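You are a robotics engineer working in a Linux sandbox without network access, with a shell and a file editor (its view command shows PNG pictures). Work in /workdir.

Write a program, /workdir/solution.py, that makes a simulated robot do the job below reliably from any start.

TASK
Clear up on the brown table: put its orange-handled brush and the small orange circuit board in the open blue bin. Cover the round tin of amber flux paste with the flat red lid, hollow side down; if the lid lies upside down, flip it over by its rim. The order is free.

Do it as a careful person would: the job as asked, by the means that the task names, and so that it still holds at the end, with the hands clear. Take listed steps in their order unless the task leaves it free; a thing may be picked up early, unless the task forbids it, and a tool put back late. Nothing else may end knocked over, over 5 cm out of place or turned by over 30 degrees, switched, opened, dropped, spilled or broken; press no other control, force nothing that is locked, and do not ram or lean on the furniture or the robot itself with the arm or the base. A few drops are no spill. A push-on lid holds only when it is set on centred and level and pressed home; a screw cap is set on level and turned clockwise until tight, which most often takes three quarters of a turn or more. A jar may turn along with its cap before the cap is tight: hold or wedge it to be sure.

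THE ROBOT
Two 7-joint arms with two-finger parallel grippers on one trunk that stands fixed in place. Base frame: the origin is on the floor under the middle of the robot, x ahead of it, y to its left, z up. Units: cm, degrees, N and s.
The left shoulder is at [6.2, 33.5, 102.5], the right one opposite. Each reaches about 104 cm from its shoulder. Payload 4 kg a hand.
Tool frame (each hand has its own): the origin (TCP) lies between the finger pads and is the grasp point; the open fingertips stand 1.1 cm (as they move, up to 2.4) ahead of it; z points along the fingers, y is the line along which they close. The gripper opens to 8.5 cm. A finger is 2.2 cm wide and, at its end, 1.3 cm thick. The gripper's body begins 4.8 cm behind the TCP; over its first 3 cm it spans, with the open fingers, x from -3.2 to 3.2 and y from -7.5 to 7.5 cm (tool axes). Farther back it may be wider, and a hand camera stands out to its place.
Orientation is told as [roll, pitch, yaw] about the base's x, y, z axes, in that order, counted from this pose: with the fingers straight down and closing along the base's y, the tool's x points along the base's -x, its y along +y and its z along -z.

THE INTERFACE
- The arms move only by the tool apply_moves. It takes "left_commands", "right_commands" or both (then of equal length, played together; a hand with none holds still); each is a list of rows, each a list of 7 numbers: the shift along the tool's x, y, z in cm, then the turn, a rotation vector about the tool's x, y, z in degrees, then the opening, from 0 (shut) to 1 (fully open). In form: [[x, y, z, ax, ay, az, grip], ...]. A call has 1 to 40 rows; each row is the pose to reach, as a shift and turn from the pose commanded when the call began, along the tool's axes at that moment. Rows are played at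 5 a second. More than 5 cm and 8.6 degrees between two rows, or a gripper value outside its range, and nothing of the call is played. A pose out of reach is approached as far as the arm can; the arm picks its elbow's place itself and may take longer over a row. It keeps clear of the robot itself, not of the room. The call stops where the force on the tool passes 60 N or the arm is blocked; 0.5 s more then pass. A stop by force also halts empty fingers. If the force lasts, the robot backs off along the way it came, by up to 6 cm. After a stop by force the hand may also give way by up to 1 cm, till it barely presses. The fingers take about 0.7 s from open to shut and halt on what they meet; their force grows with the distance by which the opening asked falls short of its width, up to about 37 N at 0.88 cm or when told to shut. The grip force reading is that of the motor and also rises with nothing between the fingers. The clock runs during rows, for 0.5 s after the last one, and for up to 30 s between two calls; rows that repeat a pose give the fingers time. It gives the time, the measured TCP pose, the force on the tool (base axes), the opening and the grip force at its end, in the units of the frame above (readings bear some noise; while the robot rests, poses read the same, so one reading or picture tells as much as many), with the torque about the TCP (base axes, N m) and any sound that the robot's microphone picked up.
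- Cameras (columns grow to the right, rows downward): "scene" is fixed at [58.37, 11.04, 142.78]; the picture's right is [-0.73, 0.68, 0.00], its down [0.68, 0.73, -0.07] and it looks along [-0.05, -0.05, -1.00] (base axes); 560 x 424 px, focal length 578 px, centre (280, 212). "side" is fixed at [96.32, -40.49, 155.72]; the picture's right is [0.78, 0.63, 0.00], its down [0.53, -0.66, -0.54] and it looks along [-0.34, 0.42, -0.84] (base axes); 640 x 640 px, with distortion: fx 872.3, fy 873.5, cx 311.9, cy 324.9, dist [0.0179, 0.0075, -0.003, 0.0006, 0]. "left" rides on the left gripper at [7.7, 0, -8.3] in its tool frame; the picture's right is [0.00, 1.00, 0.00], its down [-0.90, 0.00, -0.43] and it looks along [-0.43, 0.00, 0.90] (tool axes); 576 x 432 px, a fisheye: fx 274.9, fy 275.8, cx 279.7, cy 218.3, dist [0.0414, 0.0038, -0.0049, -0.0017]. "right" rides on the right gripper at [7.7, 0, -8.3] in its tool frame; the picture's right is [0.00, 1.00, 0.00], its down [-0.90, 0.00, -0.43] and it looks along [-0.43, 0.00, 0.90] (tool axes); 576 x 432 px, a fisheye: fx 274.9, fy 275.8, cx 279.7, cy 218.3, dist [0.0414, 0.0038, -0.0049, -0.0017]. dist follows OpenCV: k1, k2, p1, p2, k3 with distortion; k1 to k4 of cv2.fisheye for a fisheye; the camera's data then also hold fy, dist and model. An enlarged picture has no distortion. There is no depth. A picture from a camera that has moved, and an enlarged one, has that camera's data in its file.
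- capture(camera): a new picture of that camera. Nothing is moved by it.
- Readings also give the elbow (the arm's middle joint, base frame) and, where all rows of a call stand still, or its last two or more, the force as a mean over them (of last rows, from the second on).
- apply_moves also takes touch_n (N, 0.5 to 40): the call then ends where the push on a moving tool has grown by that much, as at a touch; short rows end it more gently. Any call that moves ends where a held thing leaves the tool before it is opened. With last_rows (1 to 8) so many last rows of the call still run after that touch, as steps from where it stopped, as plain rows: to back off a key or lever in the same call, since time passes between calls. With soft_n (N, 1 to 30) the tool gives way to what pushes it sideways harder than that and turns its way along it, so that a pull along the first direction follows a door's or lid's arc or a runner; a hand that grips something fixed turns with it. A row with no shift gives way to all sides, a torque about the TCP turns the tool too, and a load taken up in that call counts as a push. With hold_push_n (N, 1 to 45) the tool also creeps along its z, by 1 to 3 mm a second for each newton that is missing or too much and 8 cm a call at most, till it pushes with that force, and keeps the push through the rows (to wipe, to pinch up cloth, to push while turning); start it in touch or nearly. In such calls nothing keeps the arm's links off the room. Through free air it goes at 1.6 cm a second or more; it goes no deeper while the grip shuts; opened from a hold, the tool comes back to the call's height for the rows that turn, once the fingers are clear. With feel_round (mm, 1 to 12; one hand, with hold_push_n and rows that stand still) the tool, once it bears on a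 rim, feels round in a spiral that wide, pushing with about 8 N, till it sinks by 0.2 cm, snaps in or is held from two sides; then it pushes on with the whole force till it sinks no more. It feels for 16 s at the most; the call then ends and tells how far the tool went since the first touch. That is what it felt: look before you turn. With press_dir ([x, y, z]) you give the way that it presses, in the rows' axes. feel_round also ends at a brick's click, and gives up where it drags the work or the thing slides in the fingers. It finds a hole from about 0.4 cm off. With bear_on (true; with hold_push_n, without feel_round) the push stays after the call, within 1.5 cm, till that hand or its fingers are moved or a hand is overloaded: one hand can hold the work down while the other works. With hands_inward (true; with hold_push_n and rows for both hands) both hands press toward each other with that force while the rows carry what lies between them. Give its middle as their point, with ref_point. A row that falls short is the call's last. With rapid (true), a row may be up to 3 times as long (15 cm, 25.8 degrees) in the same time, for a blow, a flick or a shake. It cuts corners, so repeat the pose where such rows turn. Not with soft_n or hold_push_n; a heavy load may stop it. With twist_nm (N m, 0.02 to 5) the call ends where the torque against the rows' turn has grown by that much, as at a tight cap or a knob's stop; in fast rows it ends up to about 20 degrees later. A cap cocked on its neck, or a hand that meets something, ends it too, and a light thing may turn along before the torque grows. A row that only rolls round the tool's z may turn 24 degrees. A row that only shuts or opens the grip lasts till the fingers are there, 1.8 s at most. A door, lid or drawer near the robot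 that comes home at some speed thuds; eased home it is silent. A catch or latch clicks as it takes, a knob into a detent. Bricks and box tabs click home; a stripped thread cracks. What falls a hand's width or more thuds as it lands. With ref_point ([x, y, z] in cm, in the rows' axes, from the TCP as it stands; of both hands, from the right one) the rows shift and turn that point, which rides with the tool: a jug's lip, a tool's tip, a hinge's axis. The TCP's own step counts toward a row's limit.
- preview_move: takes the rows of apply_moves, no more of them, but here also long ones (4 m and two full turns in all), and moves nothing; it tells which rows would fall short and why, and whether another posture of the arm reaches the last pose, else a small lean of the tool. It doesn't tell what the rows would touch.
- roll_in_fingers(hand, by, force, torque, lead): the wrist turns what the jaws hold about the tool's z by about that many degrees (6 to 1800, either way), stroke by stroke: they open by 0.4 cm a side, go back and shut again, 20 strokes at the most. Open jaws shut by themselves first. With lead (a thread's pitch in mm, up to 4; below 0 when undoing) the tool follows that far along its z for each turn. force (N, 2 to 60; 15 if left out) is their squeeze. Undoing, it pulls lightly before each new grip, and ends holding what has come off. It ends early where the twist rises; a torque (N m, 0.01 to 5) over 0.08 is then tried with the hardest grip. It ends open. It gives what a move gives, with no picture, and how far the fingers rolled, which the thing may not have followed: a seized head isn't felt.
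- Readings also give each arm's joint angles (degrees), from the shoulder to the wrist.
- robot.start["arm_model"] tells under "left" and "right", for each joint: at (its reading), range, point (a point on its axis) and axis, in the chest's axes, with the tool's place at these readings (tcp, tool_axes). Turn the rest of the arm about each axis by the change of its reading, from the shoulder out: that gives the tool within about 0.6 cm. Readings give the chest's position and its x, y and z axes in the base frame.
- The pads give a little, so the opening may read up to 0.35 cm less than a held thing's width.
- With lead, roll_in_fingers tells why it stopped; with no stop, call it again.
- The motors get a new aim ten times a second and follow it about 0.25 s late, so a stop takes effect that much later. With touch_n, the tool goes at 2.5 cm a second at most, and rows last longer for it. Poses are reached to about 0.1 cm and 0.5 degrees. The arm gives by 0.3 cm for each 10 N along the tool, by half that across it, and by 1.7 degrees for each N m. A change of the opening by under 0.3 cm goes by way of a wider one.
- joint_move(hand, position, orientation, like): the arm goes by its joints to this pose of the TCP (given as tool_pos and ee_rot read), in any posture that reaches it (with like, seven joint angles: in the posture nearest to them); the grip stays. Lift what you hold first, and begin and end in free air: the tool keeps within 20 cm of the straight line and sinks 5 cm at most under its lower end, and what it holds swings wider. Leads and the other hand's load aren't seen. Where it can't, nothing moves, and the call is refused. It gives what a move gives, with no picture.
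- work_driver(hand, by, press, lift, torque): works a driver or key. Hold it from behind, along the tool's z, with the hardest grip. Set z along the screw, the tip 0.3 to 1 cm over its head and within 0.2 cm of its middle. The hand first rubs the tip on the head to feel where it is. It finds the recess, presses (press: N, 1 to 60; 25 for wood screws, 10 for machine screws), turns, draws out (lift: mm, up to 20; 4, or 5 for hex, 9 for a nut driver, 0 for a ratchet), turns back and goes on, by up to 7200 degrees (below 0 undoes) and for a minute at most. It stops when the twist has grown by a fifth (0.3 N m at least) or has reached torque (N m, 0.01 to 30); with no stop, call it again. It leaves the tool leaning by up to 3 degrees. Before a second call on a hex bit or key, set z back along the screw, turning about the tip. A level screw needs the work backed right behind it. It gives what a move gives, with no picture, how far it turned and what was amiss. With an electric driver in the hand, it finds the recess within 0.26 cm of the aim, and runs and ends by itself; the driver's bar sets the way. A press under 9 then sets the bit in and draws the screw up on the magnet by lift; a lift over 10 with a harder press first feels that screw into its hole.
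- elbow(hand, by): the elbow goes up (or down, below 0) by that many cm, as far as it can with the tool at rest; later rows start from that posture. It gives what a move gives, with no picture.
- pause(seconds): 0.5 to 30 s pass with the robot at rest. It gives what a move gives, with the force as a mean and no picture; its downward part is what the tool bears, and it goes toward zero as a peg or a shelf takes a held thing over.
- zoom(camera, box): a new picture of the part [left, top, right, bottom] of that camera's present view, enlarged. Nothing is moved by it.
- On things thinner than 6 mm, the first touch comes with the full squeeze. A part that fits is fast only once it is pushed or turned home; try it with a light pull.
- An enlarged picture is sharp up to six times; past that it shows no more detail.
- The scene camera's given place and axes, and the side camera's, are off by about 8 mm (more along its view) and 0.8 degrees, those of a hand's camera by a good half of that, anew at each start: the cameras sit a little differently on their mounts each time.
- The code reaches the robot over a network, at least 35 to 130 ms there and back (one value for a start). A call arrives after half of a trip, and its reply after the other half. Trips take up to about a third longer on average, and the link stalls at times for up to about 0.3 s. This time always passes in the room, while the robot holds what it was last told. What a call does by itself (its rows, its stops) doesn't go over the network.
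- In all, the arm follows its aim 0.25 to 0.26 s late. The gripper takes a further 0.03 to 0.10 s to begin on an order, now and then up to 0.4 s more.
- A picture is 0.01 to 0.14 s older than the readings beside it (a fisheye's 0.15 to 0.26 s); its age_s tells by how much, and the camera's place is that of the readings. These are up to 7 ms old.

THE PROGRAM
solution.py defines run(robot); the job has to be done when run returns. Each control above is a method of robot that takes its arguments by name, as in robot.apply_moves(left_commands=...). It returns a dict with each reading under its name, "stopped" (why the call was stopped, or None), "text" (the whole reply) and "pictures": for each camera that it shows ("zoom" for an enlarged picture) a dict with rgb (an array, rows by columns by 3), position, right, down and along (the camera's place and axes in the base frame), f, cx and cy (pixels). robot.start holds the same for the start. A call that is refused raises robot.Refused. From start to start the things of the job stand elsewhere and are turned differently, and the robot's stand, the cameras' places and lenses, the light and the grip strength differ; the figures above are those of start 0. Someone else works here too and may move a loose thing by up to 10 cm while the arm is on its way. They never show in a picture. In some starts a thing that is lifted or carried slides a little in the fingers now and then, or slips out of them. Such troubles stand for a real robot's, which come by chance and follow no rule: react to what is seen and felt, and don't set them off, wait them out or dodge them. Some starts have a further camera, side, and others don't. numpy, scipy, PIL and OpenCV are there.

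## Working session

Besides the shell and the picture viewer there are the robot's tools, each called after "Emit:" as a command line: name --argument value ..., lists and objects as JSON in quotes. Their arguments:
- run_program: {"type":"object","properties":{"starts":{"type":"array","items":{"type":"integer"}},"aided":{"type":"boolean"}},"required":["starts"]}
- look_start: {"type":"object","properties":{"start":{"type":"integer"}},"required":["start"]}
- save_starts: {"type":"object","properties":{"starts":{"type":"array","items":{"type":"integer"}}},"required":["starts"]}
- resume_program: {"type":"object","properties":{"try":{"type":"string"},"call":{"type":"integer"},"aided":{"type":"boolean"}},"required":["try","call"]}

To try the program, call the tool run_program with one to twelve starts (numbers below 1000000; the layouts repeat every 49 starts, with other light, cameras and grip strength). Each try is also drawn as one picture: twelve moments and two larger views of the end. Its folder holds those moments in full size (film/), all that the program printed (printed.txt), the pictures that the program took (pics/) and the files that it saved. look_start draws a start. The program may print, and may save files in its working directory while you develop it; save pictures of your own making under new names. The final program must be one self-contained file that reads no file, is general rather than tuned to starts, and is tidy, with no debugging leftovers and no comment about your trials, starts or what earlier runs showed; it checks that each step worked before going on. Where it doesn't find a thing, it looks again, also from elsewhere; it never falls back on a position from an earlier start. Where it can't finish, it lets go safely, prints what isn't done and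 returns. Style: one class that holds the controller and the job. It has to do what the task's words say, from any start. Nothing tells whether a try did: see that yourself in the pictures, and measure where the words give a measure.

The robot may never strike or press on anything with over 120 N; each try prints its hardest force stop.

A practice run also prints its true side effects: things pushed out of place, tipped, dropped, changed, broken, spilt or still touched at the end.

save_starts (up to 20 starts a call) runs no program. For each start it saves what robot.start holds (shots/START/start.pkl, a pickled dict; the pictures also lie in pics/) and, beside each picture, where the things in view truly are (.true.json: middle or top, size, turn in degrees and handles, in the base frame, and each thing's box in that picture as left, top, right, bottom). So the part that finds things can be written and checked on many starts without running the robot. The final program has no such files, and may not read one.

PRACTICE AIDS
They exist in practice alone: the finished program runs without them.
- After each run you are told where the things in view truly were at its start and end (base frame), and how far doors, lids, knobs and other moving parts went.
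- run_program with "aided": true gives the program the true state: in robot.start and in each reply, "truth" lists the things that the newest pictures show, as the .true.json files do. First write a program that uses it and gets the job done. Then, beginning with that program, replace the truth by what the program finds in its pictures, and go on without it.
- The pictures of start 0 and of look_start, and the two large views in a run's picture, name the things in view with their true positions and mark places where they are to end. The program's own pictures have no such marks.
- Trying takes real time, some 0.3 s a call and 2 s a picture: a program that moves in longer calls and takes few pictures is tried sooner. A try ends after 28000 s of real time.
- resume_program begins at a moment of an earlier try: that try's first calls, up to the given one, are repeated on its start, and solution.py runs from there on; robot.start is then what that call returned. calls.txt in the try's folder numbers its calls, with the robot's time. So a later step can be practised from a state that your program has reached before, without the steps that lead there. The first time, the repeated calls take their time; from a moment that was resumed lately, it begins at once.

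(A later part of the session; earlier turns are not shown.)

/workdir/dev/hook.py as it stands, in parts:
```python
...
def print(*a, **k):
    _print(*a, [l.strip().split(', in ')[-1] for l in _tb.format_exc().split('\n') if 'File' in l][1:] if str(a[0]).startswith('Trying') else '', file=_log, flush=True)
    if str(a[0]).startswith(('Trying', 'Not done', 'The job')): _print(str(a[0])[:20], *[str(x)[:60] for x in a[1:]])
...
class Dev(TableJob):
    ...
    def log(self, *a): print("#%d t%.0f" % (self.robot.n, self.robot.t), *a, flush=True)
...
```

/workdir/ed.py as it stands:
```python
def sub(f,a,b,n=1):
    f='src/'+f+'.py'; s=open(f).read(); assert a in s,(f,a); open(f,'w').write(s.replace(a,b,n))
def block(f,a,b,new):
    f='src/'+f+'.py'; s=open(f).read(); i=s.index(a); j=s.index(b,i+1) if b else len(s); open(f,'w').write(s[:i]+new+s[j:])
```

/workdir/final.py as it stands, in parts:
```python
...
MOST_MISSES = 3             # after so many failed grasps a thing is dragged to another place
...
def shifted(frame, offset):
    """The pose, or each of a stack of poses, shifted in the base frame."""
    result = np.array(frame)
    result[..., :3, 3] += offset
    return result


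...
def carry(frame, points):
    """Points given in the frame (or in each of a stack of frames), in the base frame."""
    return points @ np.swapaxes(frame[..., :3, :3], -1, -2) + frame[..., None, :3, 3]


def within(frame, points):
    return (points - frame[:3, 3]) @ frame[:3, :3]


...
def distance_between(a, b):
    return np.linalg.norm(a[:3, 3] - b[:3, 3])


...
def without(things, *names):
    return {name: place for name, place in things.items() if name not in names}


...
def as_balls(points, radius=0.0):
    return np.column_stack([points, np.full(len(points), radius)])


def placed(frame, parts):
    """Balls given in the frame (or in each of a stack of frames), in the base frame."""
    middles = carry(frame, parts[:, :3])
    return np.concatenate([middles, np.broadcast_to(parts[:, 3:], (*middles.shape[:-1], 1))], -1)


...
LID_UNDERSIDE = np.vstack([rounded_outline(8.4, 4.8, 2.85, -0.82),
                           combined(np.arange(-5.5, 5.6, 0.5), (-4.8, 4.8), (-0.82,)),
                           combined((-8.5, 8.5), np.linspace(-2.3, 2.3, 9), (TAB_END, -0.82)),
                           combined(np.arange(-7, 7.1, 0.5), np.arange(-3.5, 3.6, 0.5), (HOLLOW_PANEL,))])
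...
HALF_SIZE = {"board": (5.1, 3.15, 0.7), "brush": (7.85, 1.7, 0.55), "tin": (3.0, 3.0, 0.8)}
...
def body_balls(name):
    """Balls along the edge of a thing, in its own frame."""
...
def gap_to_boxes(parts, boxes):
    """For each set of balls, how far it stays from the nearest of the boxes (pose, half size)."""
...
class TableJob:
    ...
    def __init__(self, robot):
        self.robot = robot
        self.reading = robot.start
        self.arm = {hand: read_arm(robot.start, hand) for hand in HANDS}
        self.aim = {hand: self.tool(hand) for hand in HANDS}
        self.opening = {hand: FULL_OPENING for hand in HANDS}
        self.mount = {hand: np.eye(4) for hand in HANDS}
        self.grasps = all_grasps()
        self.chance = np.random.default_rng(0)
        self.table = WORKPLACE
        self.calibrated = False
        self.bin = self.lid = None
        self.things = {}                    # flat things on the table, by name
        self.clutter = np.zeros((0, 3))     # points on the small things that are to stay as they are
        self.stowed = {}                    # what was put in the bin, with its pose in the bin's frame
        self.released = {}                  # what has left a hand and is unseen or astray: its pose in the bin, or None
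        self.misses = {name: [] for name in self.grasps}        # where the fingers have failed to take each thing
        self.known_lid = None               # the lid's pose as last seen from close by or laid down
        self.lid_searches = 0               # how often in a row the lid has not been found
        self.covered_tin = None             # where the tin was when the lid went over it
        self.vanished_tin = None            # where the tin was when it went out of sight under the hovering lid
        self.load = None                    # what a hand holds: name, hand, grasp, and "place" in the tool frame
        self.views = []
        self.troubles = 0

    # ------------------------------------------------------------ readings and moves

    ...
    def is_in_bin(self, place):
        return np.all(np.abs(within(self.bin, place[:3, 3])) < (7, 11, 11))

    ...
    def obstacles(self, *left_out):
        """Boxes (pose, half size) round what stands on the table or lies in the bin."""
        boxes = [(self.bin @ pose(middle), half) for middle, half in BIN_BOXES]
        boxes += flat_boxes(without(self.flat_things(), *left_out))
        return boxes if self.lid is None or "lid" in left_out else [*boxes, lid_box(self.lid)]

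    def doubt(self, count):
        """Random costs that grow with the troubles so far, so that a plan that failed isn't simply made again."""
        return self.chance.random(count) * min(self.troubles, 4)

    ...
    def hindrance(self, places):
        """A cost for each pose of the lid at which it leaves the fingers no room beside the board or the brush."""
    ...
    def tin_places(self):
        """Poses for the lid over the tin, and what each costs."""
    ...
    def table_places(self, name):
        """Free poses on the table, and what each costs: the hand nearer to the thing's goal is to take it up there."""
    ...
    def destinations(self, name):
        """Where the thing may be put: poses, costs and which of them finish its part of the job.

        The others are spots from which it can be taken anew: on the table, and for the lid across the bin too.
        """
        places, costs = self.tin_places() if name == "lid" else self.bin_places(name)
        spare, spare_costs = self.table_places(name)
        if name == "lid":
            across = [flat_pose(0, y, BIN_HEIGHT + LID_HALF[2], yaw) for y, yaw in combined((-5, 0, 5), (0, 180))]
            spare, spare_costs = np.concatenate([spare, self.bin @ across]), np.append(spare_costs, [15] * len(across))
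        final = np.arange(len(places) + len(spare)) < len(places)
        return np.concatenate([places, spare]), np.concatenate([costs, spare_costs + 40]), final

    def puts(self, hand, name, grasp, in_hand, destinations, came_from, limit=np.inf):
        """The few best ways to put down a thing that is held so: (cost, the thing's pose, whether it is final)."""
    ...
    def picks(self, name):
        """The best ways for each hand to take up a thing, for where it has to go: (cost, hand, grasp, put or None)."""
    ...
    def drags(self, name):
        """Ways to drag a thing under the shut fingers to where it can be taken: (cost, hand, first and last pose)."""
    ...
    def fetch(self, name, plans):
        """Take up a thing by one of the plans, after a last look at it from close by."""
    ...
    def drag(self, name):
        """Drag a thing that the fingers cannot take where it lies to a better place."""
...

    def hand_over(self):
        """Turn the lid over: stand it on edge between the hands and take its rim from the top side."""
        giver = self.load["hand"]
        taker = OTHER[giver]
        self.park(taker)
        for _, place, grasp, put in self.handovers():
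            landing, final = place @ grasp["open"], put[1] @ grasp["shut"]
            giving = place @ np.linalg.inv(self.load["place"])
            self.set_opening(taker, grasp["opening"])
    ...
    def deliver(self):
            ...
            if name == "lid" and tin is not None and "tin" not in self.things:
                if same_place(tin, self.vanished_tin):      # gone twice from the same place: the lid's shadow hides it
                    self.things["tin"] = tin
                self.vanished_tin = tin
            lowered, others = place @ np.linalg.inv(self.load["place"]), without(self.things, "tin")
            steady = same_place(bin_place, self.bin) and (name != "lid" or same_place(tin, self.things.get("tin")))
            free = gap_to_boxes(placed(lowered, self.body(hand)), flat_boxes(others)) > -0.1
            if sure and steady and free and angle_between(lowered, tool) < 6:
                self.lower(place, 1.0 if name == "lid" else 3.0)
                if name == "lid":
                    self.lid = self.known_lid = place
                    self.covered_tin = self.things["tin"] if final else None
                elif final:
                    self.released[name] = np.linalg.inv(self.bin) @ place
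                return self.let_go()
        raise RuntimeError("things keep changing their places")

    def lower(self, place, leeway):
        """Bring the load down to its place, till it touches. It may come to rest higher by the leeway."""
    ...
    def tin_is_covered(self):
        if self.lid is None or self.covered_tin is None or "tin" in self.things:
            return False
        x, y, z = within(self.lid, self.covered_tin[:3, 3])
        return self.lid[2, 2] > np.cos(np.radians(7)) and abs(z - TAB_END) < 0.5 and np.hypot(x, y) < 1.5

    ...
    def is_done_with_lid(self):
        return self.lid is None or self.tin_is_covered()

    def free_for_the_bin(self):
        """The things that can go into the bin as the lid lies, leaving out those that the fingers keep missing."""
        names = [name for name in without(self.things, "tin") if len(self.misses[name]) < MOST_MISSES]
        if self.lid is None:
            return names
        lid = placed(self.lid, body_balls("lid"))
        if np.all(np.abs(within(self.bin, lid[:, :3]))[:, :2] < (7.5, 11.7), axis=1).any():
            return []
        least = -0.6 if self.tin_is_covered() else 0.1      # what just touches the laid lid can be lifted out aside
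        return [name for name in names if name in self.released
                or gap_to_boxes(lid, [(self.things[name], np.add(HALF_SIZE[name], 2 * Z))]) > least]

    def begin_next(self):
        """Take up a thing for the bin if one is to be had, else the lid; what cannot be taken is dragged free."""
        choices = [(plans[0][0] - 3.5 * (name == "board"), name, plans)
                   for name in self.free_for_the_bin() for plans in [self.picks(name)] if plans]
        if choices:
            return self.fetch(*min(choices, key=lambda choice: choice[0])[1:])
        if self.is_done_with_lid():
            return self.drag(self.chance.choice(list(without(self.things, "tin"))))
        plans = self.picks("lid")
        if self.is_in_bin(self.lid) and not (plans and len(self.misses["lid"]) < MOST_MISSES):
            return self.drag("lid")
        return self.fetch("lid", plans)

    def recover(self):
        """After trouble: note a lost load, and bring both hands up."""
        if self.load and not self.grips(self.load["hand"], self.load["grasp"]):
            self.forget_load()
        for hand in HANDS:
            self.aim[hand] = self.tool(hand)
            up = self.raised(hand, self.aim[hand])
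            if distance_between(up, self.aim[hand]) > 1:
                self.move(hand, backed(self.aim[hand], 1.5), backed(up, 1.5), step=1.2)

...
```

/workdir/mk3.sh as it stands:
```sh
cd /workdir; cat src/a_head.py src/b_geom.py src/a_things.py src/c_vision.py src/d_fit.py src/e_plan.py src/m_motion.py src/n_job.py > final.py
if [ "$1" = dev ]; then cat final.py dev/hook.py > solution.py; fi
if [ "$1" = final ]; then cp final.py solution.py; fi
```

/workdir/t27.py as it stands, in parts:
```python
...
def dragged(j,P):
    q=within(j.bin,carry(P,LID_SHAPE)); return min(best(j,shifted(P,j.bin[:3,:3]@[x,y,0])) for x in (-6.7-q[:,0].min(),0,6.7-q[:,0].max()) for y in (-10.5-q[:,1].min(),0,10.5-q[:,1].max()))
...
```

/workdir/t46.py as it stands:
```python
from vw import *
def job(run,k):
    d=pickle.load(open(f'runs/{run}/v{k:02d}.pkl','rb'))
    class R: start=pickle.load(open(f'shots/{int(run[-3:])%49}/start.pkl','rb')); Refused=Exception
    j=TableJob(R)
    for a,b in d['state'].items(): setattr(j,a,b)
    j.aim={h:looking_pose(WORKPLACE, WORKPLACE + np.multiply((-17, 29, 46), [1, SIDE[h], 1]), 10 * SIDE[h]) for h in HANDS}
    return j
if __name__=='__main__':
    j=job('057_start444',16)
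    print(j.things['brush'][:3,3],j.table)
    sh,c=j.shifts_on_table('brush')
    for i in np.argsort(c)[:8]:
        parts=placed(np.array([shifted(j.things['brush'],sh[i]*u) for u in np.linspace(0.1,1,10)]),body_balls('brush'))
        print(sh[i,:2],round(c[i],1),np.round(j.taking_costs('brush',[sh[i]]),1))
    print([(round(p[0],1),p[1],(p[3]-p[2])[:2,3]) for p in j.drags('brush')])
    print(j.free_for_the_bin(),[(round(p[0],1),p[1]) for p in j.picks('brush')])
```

```bash
cd /workdir && grep -E 'survey|glance|lower|fetch|Trying|drag|load v' runs/055_start431/log.txt | cut -c1-260 | head -24; cat > t52.py <<'EOF'
from t46 import *
import sys
j=job(sys.argv[1],int(sys.argv[2]))
pl,c=j.tin_places(); o=np.argsort(c)[:5]
print('tin places',len(c),[(round(c[i],1),round(np.degrees(np.arctan2(pl[i][1,0],pl[i][0,0])))) for i in o], 'hind',j.hindrance(pl[o]).round(1))
pl,c=j.table_places('lid'); o=np.argsort(c)[:5]
print('table',len(c),[(round(c[i],1),pl[i][:2,3].round(1).tolist(),round(np.degrees(np.arctan2(pl[i][1,0],pl[i][0,0])))) for i in o])
if not j.load:
    for p in j.picks('lid')[:8]: print('pick',round(p[0],1),p[1],p[3] and (round(p[3][0],1),p[3][1][:3,3].round(1),p[3][2]))
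else:
    L=j.load
    for p in j.puts(L['hand'],L['name'],L['grasp'],L['place'],j.destinations(L['name']),j.aim[L['hand']])[:4]: print('put',round(p[0],1),p[1][:3,3].round(1),p[2])
EOF
python3 t52.py 055_start431 4
```

```text
#21 t21 survey v3 bin[53.0 14.8 37.9 y-68 t0](e-0.01,0.02) lid[59.4 12.4 51.3 y-90 t0](e0.10,-0.07,0.02 t0) board[69.9 -4.3 37.9 y169 t0](e-0.15,-0.10) brush[49.2 -2.2 37.9 y16 t0](e0.15,0.10) tin[68.4 -13.2 37.9 y0 t0](e0.05,-0.10) stowed [] clutter 108 
#21 t21 fetch lid ['21.1 r T', '22.8 l T', '22.8 l T'] 
#29 t44 glance v4 bi li bo br ti 
#39 t60 load v5 True moved 0.15 cm 3.4 deg [59.3 12.2 54.8 y-90 t3] (e0.03,-0.07,-0.04 t4) w 1.19 
#42 t62 glance v6 bi bo br ti 
#47 t70 load v7 True moved 0.13 cm 1.9 deg [67.5 -13.7 54.7 y-2 t1] (e0.08,0.04,0.02 t1) w 1.19 
#50 t72 glance v8 bi bo br ti 
#50 t72 lower lid [67.6 -13.7 39.7 y0 t0] tool [67.7 -18.1 42.5 y-179 t177] 
Trying again: the lid has left the fingers ['deliver', 'lower', 'lower', 'feel_toward', 'feel_toward', 'move', 'play', 'play', 'lose_load']
#65 t96 survey v10 bi lid[67.5 -11.9 39.9 y-0 t2](e-0.12,0.01,0.11 t0) bo br stowed [] clutter 99 
#65 t96 fetch brush ['3.1 l T', '3.5 r T', '3.5 l T'] 
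#71 t105 glance v11 bi li bo br 
#85 t131 glance v13 bi li bo 
#85 t131 lower brush [53.0 14.7 39.5 y22 t10] tool [56.0 15.9 42.6 y22 t170] 
#103 t170 survey v15 bi li bo stowed ['brush'] clutter 96 
#103 t170 fetch lid ['50.2 r T', '50.4 r T', '50.7 r T'] 
#113 t192 glance v16 bi li bo 
Trying again: the fingers shut on 0.01 cm, not on 1.28 cm ['begin_next', 'fetch', 'fetch', 'pinch', 'pinch']
#130 t225 survey v18 bi li bo stowed ['brush'] clutter 94 
#130 t225 fetch lid ['50.8 r T', '51.6 r T', '52.8 r T'] 
#138 t238 glance v19 bi li bo 
#148 t260 load v20 True moved 0.15 cm 1.6 deg [67.6 -11.9 54.8 y-0 t1] (e0.05,-0.06,-0.01 t0) w 1.37 
#151 t262 glance v21 bi bo tin[68.4 -13.4 38.0 y0 t0](e0.05,-0.40) 
#156 t266 load v22 True moved 0.09 cm 0.2 deg [67.7 -13.8 54.8 y0 t0] (e-0.01,0.02,-0.02 t1) w 1.37 
tin places 61 [(np.float64(15.9), 0), (np.float64(16.0), 180), (np.float64(16.9), 6), (np.float64(17.3), -174), (np.float64(17.7), 180)] hind [7.5 7.5 5.6 5.6 7.5]
table 10 [(np.float64(17.7), [53.2, -11.0], 0), (np.float64(17.8), [53.2, -11.0], 180), (np.float64(18.9), [50.8, -11.0], 0), (np.float64(19.0), [50.8, -11.0], 180), (np.float64(20.1), [48.2, -11.0], 0)]
pick 21.1 right (np.float64(18.1), array([ 67.6, -13.7,  39.7]), np.True_)
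pick 22.8 left (np.float64(19.7), array([ 67.6, -13.7,  39.7]), np.True_)
pick 22.8 left (np.float64(19.7), array([ 67.6, -13.7,  39.7]), np.True_)
pick 55.6 left (np.float64(55.3), array([53. , 14.8, 51.2]), np.False_)
pick 55.6 left (np.float64(55.3), array([53. , 14.8, 51.2]), np.False_)
pick 57.2 right (np.float64(55.3), array([53. , 14.8, 51.2]), np.False_)
pick 57.2 right (np.float64(55.3), array([53. , 14.8, 51.2]), np.False_)
pick 57.3 right (np.float64(55.3), array([53. , 14.8, 51.2]), np.False_)
```

```bash
cd /workdir && cat > e18.py <<'EOF'
from ed import *
sub('m_motion','''        self.views = []
        self.troubles = 0
''','''        self.views = []
        self.troubles = 0
        self.detours = 0                    # how often things were only moved aside since one last reached its goal
''')
sub('n_job','''        return self.chance.random(count) * min(self.troubles, 4)''','''        return self.chance.random(count) * min(self.troubles + self.detours // 2, 4)''')
sub('n_job','''        The others are spots from which it can be taken anew: on the table, and for the lid across the bin too.
''','''        The others are spots from which it can be taken anew: on the table, and for the lid across the bin too.
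        They cost more with each detour, so that the thing isn't carried to and fro.
''')
sub('n_job','''            spare, spare_costs = np.concatenate([spare, self.bin @ across]), np.append(spare_costs, [15] * len(across))
        final = np.arange(len(places) + len(spare)) < len(places)
        return np.concatenate([places, spare]), np.concatenate([costs, spare_costs + 40]), final
''','''            spare = np.concatenate([spare, self.bin @ across])
            spare_costs = np.append(spare_costs, [15 + 8 * self.detours] * len(across))
        final = np.arange(len(places) + len(spare)) < len(places)
        return np.concatenate([places, spare]), np.concatenate([costs, spare_costs + 40 + 4 * self.detours]), final
''')
sub('n_job','''                self.lower(place, 1.0 if name == "lid" else 3.0)
''','''                self.lower(place, 1.0 if name == "lid" else 3.0)
                self.detours = 0 if final else self.detours + 1
''')
block('n_job','    def free_for_the_bin(self):','    def recover(self):','''    def lid_blocks_bin(self):
        edge = within(self.bin, carry(self.lid, body_balls("lid")[:, :3]))
        return np.all(np.abs(edge[:, :2]) < (7.5, 11.7), axis=1).any()

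    def lid_has_no_room(self):
        """Whether the things that wait for the bin leave the lid no good place, on the tin or on the table."""
        return (self.lid_blocks_bin() and "tin" in self.things and len(self.things) > 1
                and self.tin_places()[1].min(initial=np.inf) > 40
                and self.table_places("lid")[1].min(initial=np.inf) > 12)

    def free_for_the_bin(self):
        """The things that can go into the bin as the lid lies, leaving out those that the fingers keep missing."""
        names = [name for name in without(self.things, "tin") if len(self.misses[name]) < MOST_MISSES]
        if self.lid is None:
            return names
        if self.lid_blocks_bin():
            return []
        lid = placed(self.lid, body_balls("lid"))
        least = -0.6 if self.tin_is_covered() else 0.1      # what just touches the laid lid can be lifted out aside
        return [name for name in names if name in self.released
                or gap_to_boxes(lid, [(self.things[name], np.add(HALF_SIZE[name], 2 * Z))]) > least]

    def begin_next(self):
        """Take up a thing for the bin if one is to be had, else the lid; what is stuck or in the way is dragged."""
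        choices = [(plans[0][0] - 3.5 * (name == "board"), name, plans)
                   for name in self.free_for_the_bin() for plans in [self.picks(name)] if plans]
        if choices:
            return self.fetch(*min(choices, key=lambda choice: choice[0])[1:])
        waiting = without(self.things, "tin")
        if self.is_done_with_lid():
            return self.drag(self.chance.choice(list(waiting)))
        if self.detours % 2 == 0 and self.lid_has_no_room():        # making room takes turns with trying the lid
            self.detours += 1
            return self.drag(min(waiting, key=lambda name: distance_between(waiting[name], self.things["tin"])))
        plans = self.picks("lid")
        if self.is_in_bin(self.lid) and not (plans and len(self.misses["lid"]) < MOST_MISSES):
            return self.drag("lid")
        return self.fetch("lid", plans)

''')
s=open('dev/hook.py').read()
if 'def begin_next' not in s:
    s=s.replace('''    def hand_over(self):''','''    def begin_next(self):
        if not self.is_done_with_lid(): self.log("room tin %.1f table %.1f detours %d" % (self.tin_places()[1].min(initial=999), self.table_places("lid")[1].min(initial=999), self.detours))
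        super().begin_next()
    def hand_over(self):''')
    open('dev/hook.py','w').write(s)
EOF
python3 e18.py && sh mk3.sh dev && awk 'length>120' final.py; cat > t53.py <<'EOF'
from t46 import *
for dy in (0,-.2,-.5,-1.5,-2.4):
    j=job('055_start431',3+1); j.things['board']=shifted(j.things['board'],(0,dy,0))
    print(dy,'tin %.1f'%j.tin_places()[1].min(initial=999),j.lid_has_no_room(),end=' ')
    if j.lid_has_no_room():
        d=j.drags('board')[0]; sh=(d[3]-d[2])[:3,3]; j.things['board']=shifted(j.things['board'],sh)
        print('drag',d[1],round(d[0],1),sh[:2].round(1),'-> tin %.1f'%j.tin_places()[1].min(initial=999),end='')
    print()
EOF
python3 t53.py
```

```text
0 tin 15.9 False 
-0.2 tin 51.6 True drag right 6.9 [-2.6  1.5] -> tin 6.4
-0.5 tin 52.3 True drag right 7.0 [-2.3  1.9] -> tin 6.1
-1.5 tin 999.0 False 
-2.4 tin 999.0 False 
```

```bash
cd /workdir && cat >> t53.py <<'EOF'
pl,c=j.table_places('lid'); o=np.argsort(c)[:3]; print([(round(c[i],1),pl[i][:2,3].round(1).tolist()) for i in o]); print([(round(p[0],1),p[1],p[3][1][:3,3].round(1),p[3][2]) for p in j.picks('lid')[:2]])
EOF
python3 t53.py | tail -2
```

```text
[(np.float64(9.9), [65.8, 4.0]), (np.float64(9.9), [65.8, 4.0]), (np.float64(17.7), [53.2, -11.0])]
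[(np.float64(55.6), 'left', array([53. , 14.8, 51.2]), np.False_), (np.float64(55.6), 'left', array([53. , 14.8, 51.2]), np.False_)]
```

Emit:
run_program --starts '[529,578,627,676,725,536,537,538,539,540,541,542]' --aided true

```text
start 529: the program ran to its end; ended at 317 s after 182 calls; force stops 0; side effects: none; picture: runs/065_start529/film.png
truly, at the start (base frame, cm): flat brush middle [49.1, -2.3, 38.5], turned 16.0 degrees; parts bin middle [53.0, 14.8, 44.2], turned -68.0 degrees; audio board middle [70.1, -4.2, 38.7], turned 79.0 degrees; lid middle [59.3, 12.5, 51.3], turned -90.0 degrees; tin of flux paste middle [68.4, -13.1, 38.8], turned 1.0 degrees; piece of sleeving middle [44.7, -10.4, 38.3]
truly, at the end (base frame, cm): flat brush middle [52.5, 15.5, 38.9], turned 8.0 degrees; parts bin middle [53.1, 14.7, 44.2], turned -68.0 degrees; audio board middle [53.0, 14.8, 40.1], turned 83.0 degrees; lid middle [68.7, -13.2, 39.8], turned 162.0 degrees; tin of flux paste middle [68.4, -13.1, 38.8], turned 1.0 degrees; piece of sleeving middle [44.7, -10.4, 38.3]; brass lug middle [49.5, -6.2, 38.1], turned -89.0 degrees; fan rotor middle [56.3, -43.0, 39.4], turned to -0.0 degrees (shut 0.0, open 360.0)
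truly, parts that move: fan rotor turns from 0 (shut) to 360 (open) degrees: -0 at the start, -0 to -0 on the way, -0 at the end; fan head turns from 0 (shut) to 25 (open) degrees: -0 at the start, -0 to -0 on the way, -0 at the end
Trying again: the fingers shut on 0.00 cm, not on 1.49 cm
The job is done.

start 578: the program ran to its end; ended at 433 s after 247 calls; force stops 0; side effects: none; picture: runs/065_start578/film.png
truly, at the start (base frame, cm): flat brush middle [49.1, -2.3, 38.5], turned 16.0 degrees; parts bin middle [53.0, 14.8, 44.2], turned -68.0 degrees; audio board middle [70.1, -4.2, 38.7], turned 79.0 degrees; lid middle [59.3, 12.5, 51.3], turned -90.0 degrees; tin of flux paste middle [68.4, -13.1, 38.8], turned 1.0 degrees; fan rotor middle [56.3, -43.0, 39.4], turned to -0.0 degrees (shut 0.0, open 360.0); piece of sleeving middle [44.7, -10.4, 38.3]; brass lug middle [49.5, -6.2, 38.1], turned -89.0 degrees; fan head middle [63.5, -45.5, 37.3], turned to -0.0 degrees (shut 0.0, open 25.0)
truly, at the end (base frame, cm): flat brush middle [51.3, 13.4, 38.9], turned 11.0 degrees; parts bin middle [53.2, 14.8, 44.2], turned -68.0 degrees; audio board middle [50.4, 13.7, 40.1], turned 80.0 degrees; lid middle [68.3, -13.0, 39.8], turned 175.0 degrees; tin of flux paste middle [68.4, -13.1, 38.8], turned 1.0 degrees; piece of sleeving middle [44.7, -10.4, 38.3]; brass lug middle [49.5, -6.2, 38.1], turned -89.0 degrees; fan rotor middle [56.3, -43.0, 39.4], turned to -0.0 degrees (shut 0.0, open 360.0)
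truly, parts that move: fan rotor turns from 0 (shut) to 360 (open) degrees: -0 at the start, -0 to -0 on the way, -0 at the end; fan head turns from 0 (shut) to 25 (open) degrees: -0 at the start, -0 to -0 on the way, -0 at the end
Trying again: the fingers shut on 0.00 cm, not on 1.49 cm
Trying again: the brush has left the fingers
Trying again: the brush has left the fingers
Trying again: the board has left the fingers
The job is done.

start 627: the program ran to its end; ended at 271 s after 144 calls; force stops 0; side effects: none; picture: runs/065_start627/film.png
truly, at the start (base frame, cm): flat brush middle [49.1, -2.3, 38.5], turned 16.0 degrees; parts bin middle [53.0, 14.8, 44.2], turned -68.0 degrees; audio board middle [70.1, -4.2, 38.7], turned 79.0 degrees; lid middle [59.3, 12.5, 51.3], turned -90.0 degrees; tin of flux paste middle [68.4, -13.1, 38.8], turned 1.0 degrees; piece of sleeving middle [44.7, -10.4, 38.3]; brass lug middle [49.5, -6.2, 38.1], turned -89.0 degrees
truly, at the end (base frame, cm): flat brush middle [52.9, 14.8, 38.9], turned 23.0 degrees; parts bin middle [53.0, 14.8, 44.2], turned -68.0 degrees; audio board middle [49.1, 12.4, 40.1], turned 23.0 degrees; lid middle [67.9, -14.0, 39.8], turned 0.0 degrees; tin of flux paste middle [68.4, -13.1, 38.8], turned 1.0 degrees; piece of sleeving middle [44.7, -10.4, 38.3]; brass lug middle [49.5, -6.2, 38.1], turned -89.0 degrees; fan rotor middle [56.3, -43.0, 39.4], turned to -0.0 degrees (shut 0.0, open 360.0); screw middle [42.2, -2.4, 38.3], turned -170.0 degrees
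truly, parts that move: fan rotor turns from 0 (shut) to 360 (open) degrees: -0 at the start, -0 to -0 on the way, -0 at the end; fan head turns from 0 (shut) to 25 (open) degrees: -0 at the start, -0 to -0 on the way, -0 at the end
The job is done.

start 676: the program ran to its end; ended at 370 s after 196 calls; force stops 0; side effects: none; picture: runs/065_start676/film.png
truly, at the start (base frame, cm): flat brush middle [49.1, -2.3, 38.5], turned 16.0 degrees; parts bin middle [53.0, 14.8, 44.2], turned -68.0 degrees; audio board middle [70.1, -4.2, 38.7], turned 79.0 degrees; lid middle [59.3, 12.5, 51.3], turned -90.0 degrees; tin of flux paste middle [68.4, -13.1, 38.8], turned 1.0 degrees
truly, at the end (base frame, cm): flat brush middle [53.4, 13.6, 38.9], turned 37.0 degrees; parts bin middle [53.0, 14.7, 44.2], turned -68.0 degrees; audio board middle [53.4, 13.9, 40.1], turned 82.0 degrees; lid middle [67.9, -12.8, 39.8], turned 163.0 degrees; tin of flux paste middle [68.4, -13.1, 38.8], turned 1.0 degrees; piece of sleeving middle [44.7, -10.4, 38.3]; brass lug middle [49.5, -6.2, 38.1], turned -89.0 degrees; fan rotor middle [56.3, -43.0, 39.4], turned to -0.0 degrees (shut 0.0, open 360.0); screw middle [42.2, -2.4, 38.3], turned -170.0 degrees
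truly, parts that move: fan rotor turns from 0 (shut) to 360 (open) degrees: -0 at the start, -0 to -0 on the way, -0 at the end; fan head turns from 0 (shut) to 25 (open) degrees: -0 at the start, -0 to -0 on the way, -0 at the end
Trying again: the fingers shut on 0.00 cm, not on 1.28 cm
The job is done.

start 725: the program ran to its end; ended at 250 s after 143 calls; force stops 0; side effects: none; picture: runs/065_start725/film.png
truly, at the start (base frame, cm): flat brush middle [49.1, -2.3, 38.5], turned 16.0 degrees; parts bin middle [53.0, 14.8, 44.2], turned -68.0 degrees; audio board middle [70.1, -4.2, 38.7], turned 79.0 degrees; lid middle [59.3, 12.5, 51.3], turned -90.0 degrees; tin of flux paste middle [68.4, -13.1, 38.8], turned 1.0 degrees; piece of sleeving middle [44.7, -10.4, 38.3]; fan rotor middle [56.3, -43.0, 39.4], turned to -0.0 degrees (shut 0.0, open 360.0); brass lug middle [49.5, -6.2, 38.1], turned -89.0 degrees; screw middle [42.2, -2.3, 38.3], turned -170.0 degrees
truly, at the end (base frame, cm): flat brush middle [52.7, 14.7, 38.9], turned 24.0 degrees; parts bin middle [53.0, 14.8, 44.2], turned -68.0 degrees; audio board middle [49.1, 12.4, 40.1], turned 22.0 degrees; lid middle [67.7, -13.7, 39.8], turned 1.0 degrees; tin of flux paste middle [68.4, -13.1, 38.8], turned 1.0 degrees; piece of sleeving middle [44.7, -10.4, 38.3]; brass lug middle [49.5, -6.2, 38.1], turned -89.0 degrees; fan rotor middle [56.3, -43.0, 39.4], turned to -0.0 degrees (shut 0.0, open 360.0); screw middle [42.2, -2.3, 38.3], turned -170.0 degrees
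truly, parts that move: fan rotor turns from 0 (shut) to 360 (open) degrees: -0 at the start, -0 to -0 on the way, -0 at the end; fan head turns from 0 (shut) to 25 (open) degrees: -0 at the start, -0 to -0 on the way, -0 at the end
The job is done.

start 536: the program ran to its end; ended at 245 s after 142 calls; force stops 0; side effects: none; picture: runs/065_start536/film.png
truly, at the start (base frame, cm): flat brush middle [49.1, -2.3, 38.5], turned 16.0 degrees; parts bin middle [63.2, 15.5, 44.2], turned -70.0 degrees; audio board middle [55.8, -13.1, 38.7], turned -74.0 degrees; lid middle [59.3, 12.4, 51.7], turned -90.0 degrees; tin of flux paste middle [73.7, -8.1, 38.8], turned -63.0 degrees; piece of sleeving middle [44.7, -10.4, 38.3]; brass lug middle [49.5, -6.2, 38.1], turned -89.0 degrees; fan rotor middle [56.3, -43.0, 39.4], turned to -0.0 degrees (shut 0.0, open 360.0)
truly, at the end (base frame, cm): flat brush middle [62.8, 15.2, 38.9], turned 19.0 degrees; parts bin middle [63.2, 15.5, 44.2], turned -70.0 degrees; audio board middle [60.0, 15.1, 40.1], turned -40.0 degrees; lid middle [74.0, -7.4, 39.8], turned -90.0 degrees; tin of flux paste middle [73.7, -8.1, 38.8], turned -63.0 degrees; piece of sleeving middle [44.7, -10.4, 38.3]; brass lug middle [49.5, -6.2, 38.1], turned -89.0 degrees; fan rotor middle [56.3, -43.0, 39.4], turned to -0.0 degrees (shut 0.0, open 360.0); screw middle [42.2, -2.4, 38.3], turned -170.0 degrees
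truly, parts that move: fan rotor turns from 0 (shut) to 360 (open) degrees: -0 at the start, -0 to -0 on the way, -0 at the end; fan head turns from 0 (shut) to 25 (open) degrees: -0 at the start, -0 to -0 on the way, -0 at the end
The job is done.

start 537: the program ran to its end; ended at 242 s after 139 calls; force stops 0; side effects: none; picture: runs/065_start537/film.png
truly, at the start (base frame, cm): flat brush middle [49.1, -2.3, 38.5], turned 16.0 degrees; parts bin middle [65.6, 16.1, 44.2], turned -69.0 degrees; audio board middle [58.7, -12.2, 38.7], turned 94.0 degrees; lid middle [59.1, 12.4, 51.5], turned -90.0 degrees; tin of flux paste middle [69.8, -10.6, 38.8], turned -152.0 degrees; piece of sleeving middle [44.7, -10.4, 38.3]; brass lug middle [49.5, -6.2, 38.1], turned -89.0 degrees; screw middle [42.2, -2.4, 38.3], turned -170.0 degrees
truly, at the end (base frame, cm): flat brush middle [65.6, 16.0, 38.9], turned 20.0 degrees; parts bin middle [65.6, 16.1, 44.2], turned -69.0 degrees; audio board middle [63.0, 15.1, 40.1], turned 84.0 degrees; lid middle [70.2, -10.9, 39.6], turned -91.0 degrees; tin of flux paste middle [69.8, -10.6, 38.8], turned -152.0 degrees; piece of sleeving middle [44.7, -10.4, 38.3]; brass lug middle [49.5, -6.2, 38.1], turned -89.0 degrees; fan rotor middle [56.3, -43.0, 39.4], turned to -0.0 degrees (shut 0.0, open 360.0)
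truly, parts that move: fan rotor turns from 0 (shut) to 360 (open) degrees: -0 at the start, -0 to -0 on the way, -0 at the end; fan head turns from 0 (shut) to 25 (open) degrees: -0 at the start, -0 to -0 on the way, -0 at the end
The job is done.

start 538: the program ran to its end; ended at 421 s after 242 calls; force stops 0; side effects: none; picture: runs/065_start538/film.png
truly, at the start (base frame, cm): flat brush middle [49.1, -7.3, 38.5], turned 16.0 degrees; parts bin middle [65.8, 10.1, 44.2], turned -64.0 degrees; audio board middle [55.1, -12.5, 38.7], turned -89.0 degrees; lid middle [59.3, 7.5, 52.3], turned -90.0 degrees; tin of flux paste middle [65.5, -14.7, 38.8], turned -112.0 degrees; piece of sleeving middle [44.7, -15.4, 38.3]; brass lug middle [49.5, -11.2, 38.1], turned -89.0 degrees; screw middle [42.2, -7.4, 38.3], turned -170.0 degrees
truly, at the end (base frame, cm): flat brush middle [65.7, 9.3, 38.9], turned 10.0 degrees; parts bin middle [65.8, 10.1, 44.2], turned -64.0 degrees; audio board middle [64.4, 9.3, 40.1], turned -107.0 degrees; lid middle [65.2, -14.8, 39.8], turned -5.0 degrees; tin of flux paste middle [65.5, -14.7, 38.8], turned -112.0 degrees; piece of sleeving middle [44.7, -15.4, 38.3]; brass lug middle [49.2, -11.2, 38.1], turned -89.0 degrees; screw middle [42.2, -7.4, 38.3], turned -170.0 degrees
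truly, parts that move: fan rotor turns from 0 (shut) to 360 (open) degrees: -0 at the start, -0 to -0 on the way, -0 at the end; fan head turns from 0 (shut) to 25 (open) degrees: -0 at the start, -0 to -0 on the way, -0 at the end
Trying again: the lid has left the fingers
Trying again: the brush has left the fingers
Trying again: the lid has left the fingers
The job is done.

start 539: the program ran to its end; ended at 327 s after 184 calls; force stops 0; side effects: none; picture: runs/065_start539/film.png
truly, at the start (base frame, cm): flat brush middle [49.1, 2.7, 38.5], turned 16.0 degrees; parts bin middle [66.4, 21.8, 44.2], turned -102.0 degrees; audio board middle [69.9, 6.4, 38.7], turned 82.0 degrees; lid middle [67.4, 21.6, 39.2], turned 12.0 degrees; tin of flux paste middle [68.7, -7.9, 38.8], turned 70.0 degrees; piece of sleeving middle [44.7, -5.4, 38.3]; fan rotor middle [56.3, -38.0, 39.4], turned to -0.0 degrees (shut 0.0, open 360.0)
truly, at the end (base frame, cm): flat brush middle [66.2, 22.1, 38.9], turned -11.0 degrees; parts bin middle [66.4, 21.8, 44.2], turned -102.0 degrees; audio board middle [63.5, 22.6, 40.1], turned 107.0 degrees; lid middle [68.9, -7.7, 39.6], turned -84.0 degrees; tin of flux paste middle [68.7, -7.9, 38.8], turned 70.0 degrees; fan rotor middle [56.3, -38.0, 39.4], turned to -0.0 degrees (shut 0.0, open 360.0); piece of sleeving middle [44.7, -5.4, 38.3]; brass lug middle [49.5, -1.2, 38.1], turned -89.0 degrees
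truly, parts that move: fan rotor turns from 0 (shut) to 360 (open) degrees: -0 at the start, -0 to -0 on the way, -0 at the end; fan head turns from 0 (shut) to 25 (open) degrees: -0 at the start, -0 to -0 on the way, -0 at the end; small pliers handle turns from 0 (shut) to 30 (open) degrees: 0 at the start, 0 to 0 on the way, 0 at the end
Trying again: the board has been moved
The job is done.

start 540: the program ran to its end; ended at 269 s after 148 calls; force stops 0; side effects: none; picture: runs/065_start540/film.png
truly, at the start (base frame, cm): flat brush middle [49.1, -2.3, 38.5], turned 16.0 degrees; parts bin middle [66.8, 10.4, 44.2], turned -176.0 degrees; audio board middle [44.6, 13.1, 38.7], turned 5.0 degrees; lid middle [59.3, 12.5, 52.3], turned -90.0 degrees; tin of flux paste middle [55.3, -11.4, 38.8], turned 7.0 degrees; piece of sleeving middle [44.7, -10.4, 38.3]; brass lug middle [49.5, -6.2, 38.1], turned -89.0 degrees; screw middle [42.2, -2.4, 38.3], turned -170.0 degrees
truly, at the end (base frame, cm): flat brush middle [65.8, 10.6, 38.9], turned -71.0 degrees; parts bin middle [66.8, 10.4, 44.2], turned -176.0 degrees; audio board middle [68.2, 11.2, 39.9], turned 29.0 degrees; lid middle [55.3, -11.4, 39.8], turned 24.0 degrees; tin of flux paste middle [55.3, -11.4, 38.8], turned 7.0 degrees; piece of sleeving middle [44.7, -10.4, 38.3]; brass lug middle [49.5, -6.2, 38.1], turned -89.0 degrees; fan rotor middle [56.3, -43.0, 39.4], turned to -0.0 degrees (shut 0.0, open 360.0); screw middle [42.2, -2.4, 38.3], turned -170.0 degrees
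truly, parts that move: fan rotor turns from 0 (shut) to 360 (open) degrees: -0 at the start, -0 to -0 on the way, -0 at the end; fan head turns from 0 (shut) to 25 (open) degrees: -0 at the start, -0 to -0 on the way, -0 at the end; small pliers handle turns from 0 (shut) to 30 (open) degrees: 0 at the start, 0 to 0 on the way, 0 at the end
The job is done.

start 541: the program ran to its end; ended at 308 s after 166 calls; force stops 0; side effects: none; picture: runs/065_start541/film.png
truly, at the start (base frame, cm): flat brush middle [49.1, 2.7, 38.5], turned 16.0 degrees; parts bin middle [68.5, 17.5, 44.2], turned 0.0 degrees; audio board middle [55.1, -2.5, 38.7], turned -89.0 degrees; lid middle [51.1, 17.5, 38.8], turned -90.0 degrees; tin of flux paste middle [65.5, -0.3, 38.8], turned 111.0 degrees; piece of sleeving middle [44.7, -5.4, 38.3]; brass lug middle [49.5, -1.2, 38.1], turned -89.0 degrees; fan rotor middle [56.3, -38.0, 39.4], turned to -0.0 degrees (shut 0.0, open 360.0)
truly, at the end (base frame, cm): flat brush middle [68.8, 17.5, 38.9], turned 104.0 degrees; parts bin middle [68.5, 17.5, 44.2], turned 0.0 degrees; audio board middle [69.5, 20.4, 40.2], turned -91.0 degrees; lid middle [65.5, -0.2, 39.8], turned 175.0 degrees; tin of flux paste middle [65.5, -0.3, 38.8], turned 111.0 degrees; fan rotor middle [56.3, -38.0, 39.4], turned to -0.0 degrees (shut 0.0, open 360.0); piece of sleeving middle [44.7, -5.4, 38.3]; brass lug middle [49.5, -1.2, 38.1], turned -89.0 degrees
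truly, parts that move: fan rotor turns from 0 (shut) to 360 (open) degrees: -0 at the start, -0 to -0 on the way, -0 at the end; fan head turns from 0 (shut) to 25 (open) degrees: -0 at the start, -0 to -0 on the way, -0 at the end
The job is done.

start 542: the program ran to its end; ended at 251 s after 147 calls; force stops 0; side effects: none; picture: runs/065_start542/film.png
truly, at the start (base frame, cm): flat brush middle [54.1, 2.7, 38.5], turned 16.0 degrees; parts bin middle [67.1, 21.4, 44.2], turned 81.0 degrees; audio board middle [59.1, -7.6, 38.7], turned -99.0 degrees; lid middle [63.5, 18.5, 46.5], turned -99.0 degrees; tin of flux paste middle [69.5, -2.6, 38.8], turned 84.0 degrees; piece of sleeving middle [49.7, -5.4, 38.3]; brass lug middle [54.5, -1.2, 38.1], turned -89.0 degrees; screw middle [47.2, 2.6, 38.3], turned -170.0 degrees; fan rotor middle [61.3, -38.0, 39.4], turned to -0.0 degrees (shut 0.0, open 360.0)
truly, at the end (base frame, cm): flat brush middle [67.2, 21.3, 38.9], turned -9.0 degrees; parts bin middle [67.1, 21.3, 44.2], turned 82.0 degrees; audio board middle [68.4, 21.1, 40.2], turned -129.0 degrees; lid middle [69.6, -2.6, 39.8], turned 120.0 degrees; tin of flux paste middle [69.5, -2.6, 38.8], turned 84.0 degrees; piece of sleeving middle [49.7, -5.4, 38.3]; fan rotor middle [61.3, -38.0, 39.4], turned to -0.0 degrees (shut 0.0, open 360.0); brass lug middle [54.5, -1.2, 38.1], turned -89.0 degrees
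truly, parts that move: fan rotor turns from 0 (shut) to 360 (open) degrees: -0 at the start, -0 to -0 on the way, -0 at the end; fan head turns from 0 (shut) to 25 (open) degrees: -0 at the start, -0 to -0 on the way, -0 at the end
The job is done.
```

```bash
cd /workdir && for s in 529 578 676 627; do echo == $s; grep -E 'room|drag|fetch lid|lower lid|Trying|survey|pinch|feel' runs/065_start$s/log.txt | sed -E 's/ stowed.*//; s/bin\[[^)]*\)//; s/(brush|tin)\[[^)]*\)//g' | cut -c1-170 | head -15; done
```

```text
== 529
#21 t20 survey v3  lid[59.4 12.4 51.2 y-90 t2](e0.10,-0.13,-0.08 t0) board[69.9 -4.2 37.7 y169 t0](e-0.15,-0.05)  
#21 t20 room tin 51.6 table 18.0 detours 0 
#21 t20 drag board ['8.2 r [69.3 -4.6 41.5 y30 t162] to [-2.6  1.5]', '8.3 r [69.2 -4.2 41.5 y46 t162] to [-2.82  1.03]'] 
#28 t56   feel True short [0.1  0.02 1.29] 
#29 t58   dragged False [1.07 0.01 0.  ] [3.4, -3.2, 7.7] 
#40 t72 survey v5 bi li br ti board[64.7 3.4 37.7 y164 t0](e-0.05,-0.15)
#40 t72 room tin 6.0 table 12.7 detours 1 
#40 t72 fetch lid ['8.3 l T', '8.6 r T', '8.8 r T'] 
#49 t88 pinch left tool [54.4 12.6 53.4 y-91 t160] in thing [0.   5.06 2.45] [ 0.   -0.36 -0.93]  
#51 t92   feel True short [-0.05  0.11  0.16] 
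Trying again: the fingers shut on 0.00 cm, not on 1.49 cm ['begin_next', 'begin_next', 'fetch', 'fetch', 'pinch', 'pinch']
#66 t111 survey v8 bi lid[59.3 12.8 46.7 y91 t60](e0.03,-0.06,-0.21 t59) br ti bo
#66 t111 room tin 6.0 table 12.7 detours 1 
#66 t111 fetch lid ['14.0 l T', '14.2 l T', '69.7 l T'] 
#73 t126 pinch left tool [58.6 10.2 55.2 y-163 t134] in thing [-8.51  0.    2.61] [ 0.24  0.   -0.97] LOOSE 
== 578
#21 t21 survey v3  lid[59.4 12.5 51.2 y-91 t1](e0.13,0.01,-0.05 t0) board[69.9 -4.2 37.9 y169 t0](e-0.15,-0.05)  
#21 t21 room tin 51.8 table 18.2 detours 0 
#21 t21 drag board ['7.6 r [69.6 -4.9 41.6 y60 t162] to [-2.6  1.5]', '8.1 r [69.2 -4.2 41.6 y46 t162] to [-2.82  1.03]'] 
#28 t56   feel True short [-0.07  0.07  1.3 ] 
#29 t58   dragged False [ 0.73  0.26 -0.15] [1.4, -1.9, 7.5] 
#39 t72 survey v5 bi li  ti board[60.8 -3.4 37.9 y-1 t0](e-0.05,-0.05)
#39 t72 room tin 6.0 table 999.0 detours 1 
#39 t72 fetch lid ['8.2 l T', '9.1 r T', '9.7 r T'] 
#48 t87 pinch left tool [54.5 12.6 53.5 y-91 t161] in thing [0.   5.06 2.45] [ 0.   -0.36 -0.93]  
#50 t93   feel True short [-0.02  0.01  0.27] 
Trying again: the fingers shut on 0.00 cm, not on 1.49 cm ['begin_next', 'begin_next', 'fetch', 'fetch', 'pinch', 'pinch']
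#65 t112 survey v8 bi lid[59.5 12.9 46.6 y89 t61](e0.13,-0.13,-0.31 t59) br ti bo
#65 t112 room tin 6.0 table 999.0 detours 1 
#65 t112 fetch lid ['15.5 l T', '16.1 l T', '16.8 l T'] 
#74 t129 pinch left tool [58.6 10.1 55.1 y-164 t139] in thing [-8.76  0.    2.41] [ 0.36  0.   -0.93] LOOSE 
== 676
#21 t22 survey v3  lid[59.3 12.5 51.4 y90 t0](e0.01,0.01,0.09 t0) board[69.9 -4.2 37.9 y169 t0](e-0.15,0.00)  
#21 t22 room tin 16.3 table 17.7 detours 0 
#21 t22 fetch lid ['22.1 r T', '22.1 r T', '23.5 l T'] 
#32 t57 pinch right tool [54.7 12.5 54.0 y-90 t176] in thing [0.   4.43 2.83] [ 0.   -0.07 -1.  ]  
#34 t62   feel True short [-0.02  0.05  0.28] 
Trying again: the fingers shut on 0.00 cm, not on 1.28 cm ['begin_next', 'begin_next', 'fetch', 'fetch', 'pinch', 'pinch']
#47 t79 survey v6 bi lid[58.6 12.9 46.8 y-98 t58](e0.02,-0.03,-0.11 t57) bo br ti
#47 t79 room tin 51.8 table 17.7 detours 0 
#47 t79 drag board ['6.5 r [69.2 -4.3 41.7 y180 t162] to [-2.25  3.9 ]', '6.6 r [69.3 -4.7 41.7 y120 t162] to [-1.5  2.6]'] 
#56 t112   feel True short [-0.05  0.06  1.26] 
#57 t116   dragged False [ 0.76 -0.02 -0.06] [2.5, -0.5, 7.1] 
#67 t128 survey v8 bi li br ti board[67.8 -0.3 37.9 y1 t0](e-0.15,-0.10)
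#67 t128 room tin 6.0 table 17.7 detours 1 
#67 t128 fetch lid ['13.2 l T', '16.6 l T', '20.5 r T'] 
#74 t144 pinch left tool [57.0 9.7 54.9 y-167 t135] in thing [-8.51  0.    2.61] [ 0.24  0.   -0.97] LOOSE 
== 627
#21 t22 survey v3  lid[59.3 12.3 51.4 y90 t1](e0.02,-0.18,0.09 t0) board[69.9 -4.4 38.0 y169 t0](e-0.15,-0.20)  
#21 t22 room tin 16.3 table 18.3 detours 0 
#21 t22 fetch lid ['21.8 r T', '23.4 l T', '23.4 l T'] 
#32 t60 pinch right tool [54.7 12.3 54.1 y-90 t176] in thing [0.   4.43 2.83] [ 0.   -0.07 -1.  ]  
#34 t64   feel True short [0.03 0.   0.35] 
#52 t84 lower lid [67.8 -13.8 39.8 y180 t0] tool [68.0 -18.4 42.5 y-0 t175] 
#55 t98   feel True short [ 0.02 -0.06  0.66] 
#68 t117 survey v10 bi lid[67.9 -14.0 39.8 y-0 t2](e-0.01,-0.04,0.04 t0) bo br
#77 t137 pinch left tool [52.6 -1.4 40.1 y-164 t180] in thing [3.6 0.  2.3] [ 0.  0. -1.]  
#79 t142   feel True short [-0.05  0.04  1.17] 
#91 t168   feel True short [0.08 0.08 0.47] 
#103 t184 survey v15 bi li bo
#114 t208 pinch right tool [66.7 -3.7 39.8 y169 t168] in thing [3.37 0.   1.98] [-0.21  0.   -0.98]  
#116 t213   feel True short [-0.22  0.07  1.07] 
#128 t245   feel True short [-0.02 -0.06 -0.02] 
```

```bash
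cd /workdir && cat > t54.py <<'EOF'
from t46 import *
import glob,re
rows=[]
for r in sorted(glob.glob('runs/0[456]*_start*')):
    try: L=open(r+'/log.txt').read().split('\n')
    except OSError: continue
    if not L[0].startswith(('#2','#1')) or r[5:8]=='059': continue
    name=None;k=None
    for i,l in enumerate(L):
        m=re.search(r' fetch (\w+)',l)
        if m: name=m.group(1)
        if 'hand_over' in l: name=None
        m=re.search(r'glance v(\d+)',l)
        if m: k=int(m.group(1))
        m=re.search(r'pinch (\w+) tool \[(\S+) (\S+) (\S+) .*in thing \[([^\]]*)\]',l)
        if m and name=='lid' and float(m.group(4))>50:
            try: j=job(r[5:],k)
            except Exception as e: continue
            if j.lid is None or j.lid[2,2]<0: continue
            p=np.array(m.group(5).split(),float)
            g=min(j.grasps['lid'],key=lambda g:np.linalg.norm(g['shut'][:3,3]-p))
            gaps = gap_to_boxes(as_balls(carry(j.lid, LID_UNDERSIDE))[:, None], j.obstacles("lid"))
            sup = cv2.convexHull(LID_UNDERSIDE[gaps < max(gaps.min(), 0) + 0.4, :2].astype(np.float32))
            d=-cv2.pointPolygonTest(sup, g["spot"][:2], True)
            nx=' '.join(L[i+1:i+5])
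            out='EMPTY' if 'shut on' in nx else 'early' if 'too early' in nx else 'ok'
            rows.append((int(np.degrees(np.arccos(j.lid[2,2]))>25),round(d,1),'L' if 'LOOSE' in l else 'F',out,r[5:8]+'/'+r.split('start')[1],int(r.split('start')[1])%49))
for steep in (0,1):
    print('steep' if steep else 'flat', ' | '.join('%s%s%s'%(x[1],x[2],'' if x[3]=='ok' else ' '+x[3]+' '+x[4]) for x in sorted(rows) if x[0]==steep))
EOF
python3 t54.py
```

```text
flat -1.5F | -1.0F | -1.0F | -1.0F | -0.9F | -0.8F | -0.6F | -0.6F | -0.6F | -0.6F | -0.6F | -0.5F | -0.5F | -0.3F | -0.3F | -0.2F | 0.0F EMPTY 041/333 | 0.1F EMPTY 065/578 | 0.2F | 0.2F | 0.3F EMPTY 065/529 | 0.3F EMPTY 065/676 | 0.3F | 0.4F | 0.5F | 0.5F | 0.5F
steep -1.6F | -1.6F | -1.1F | -0.9F | -0.9F | -0.9F | -0.4F | -0.3F | 0.1F | 0.4F | 0.4F | 0.4F | 0.4F | 1.1L | 1.1L | 1.1L | 1.1L | 1.1L | 1.1L | 1.1L | 1.3L | 1.5L | 1.5L | 1.7L | 1.7L | 1.7L | 1.7L | 1.9L | 1.9L | 1.9L
```

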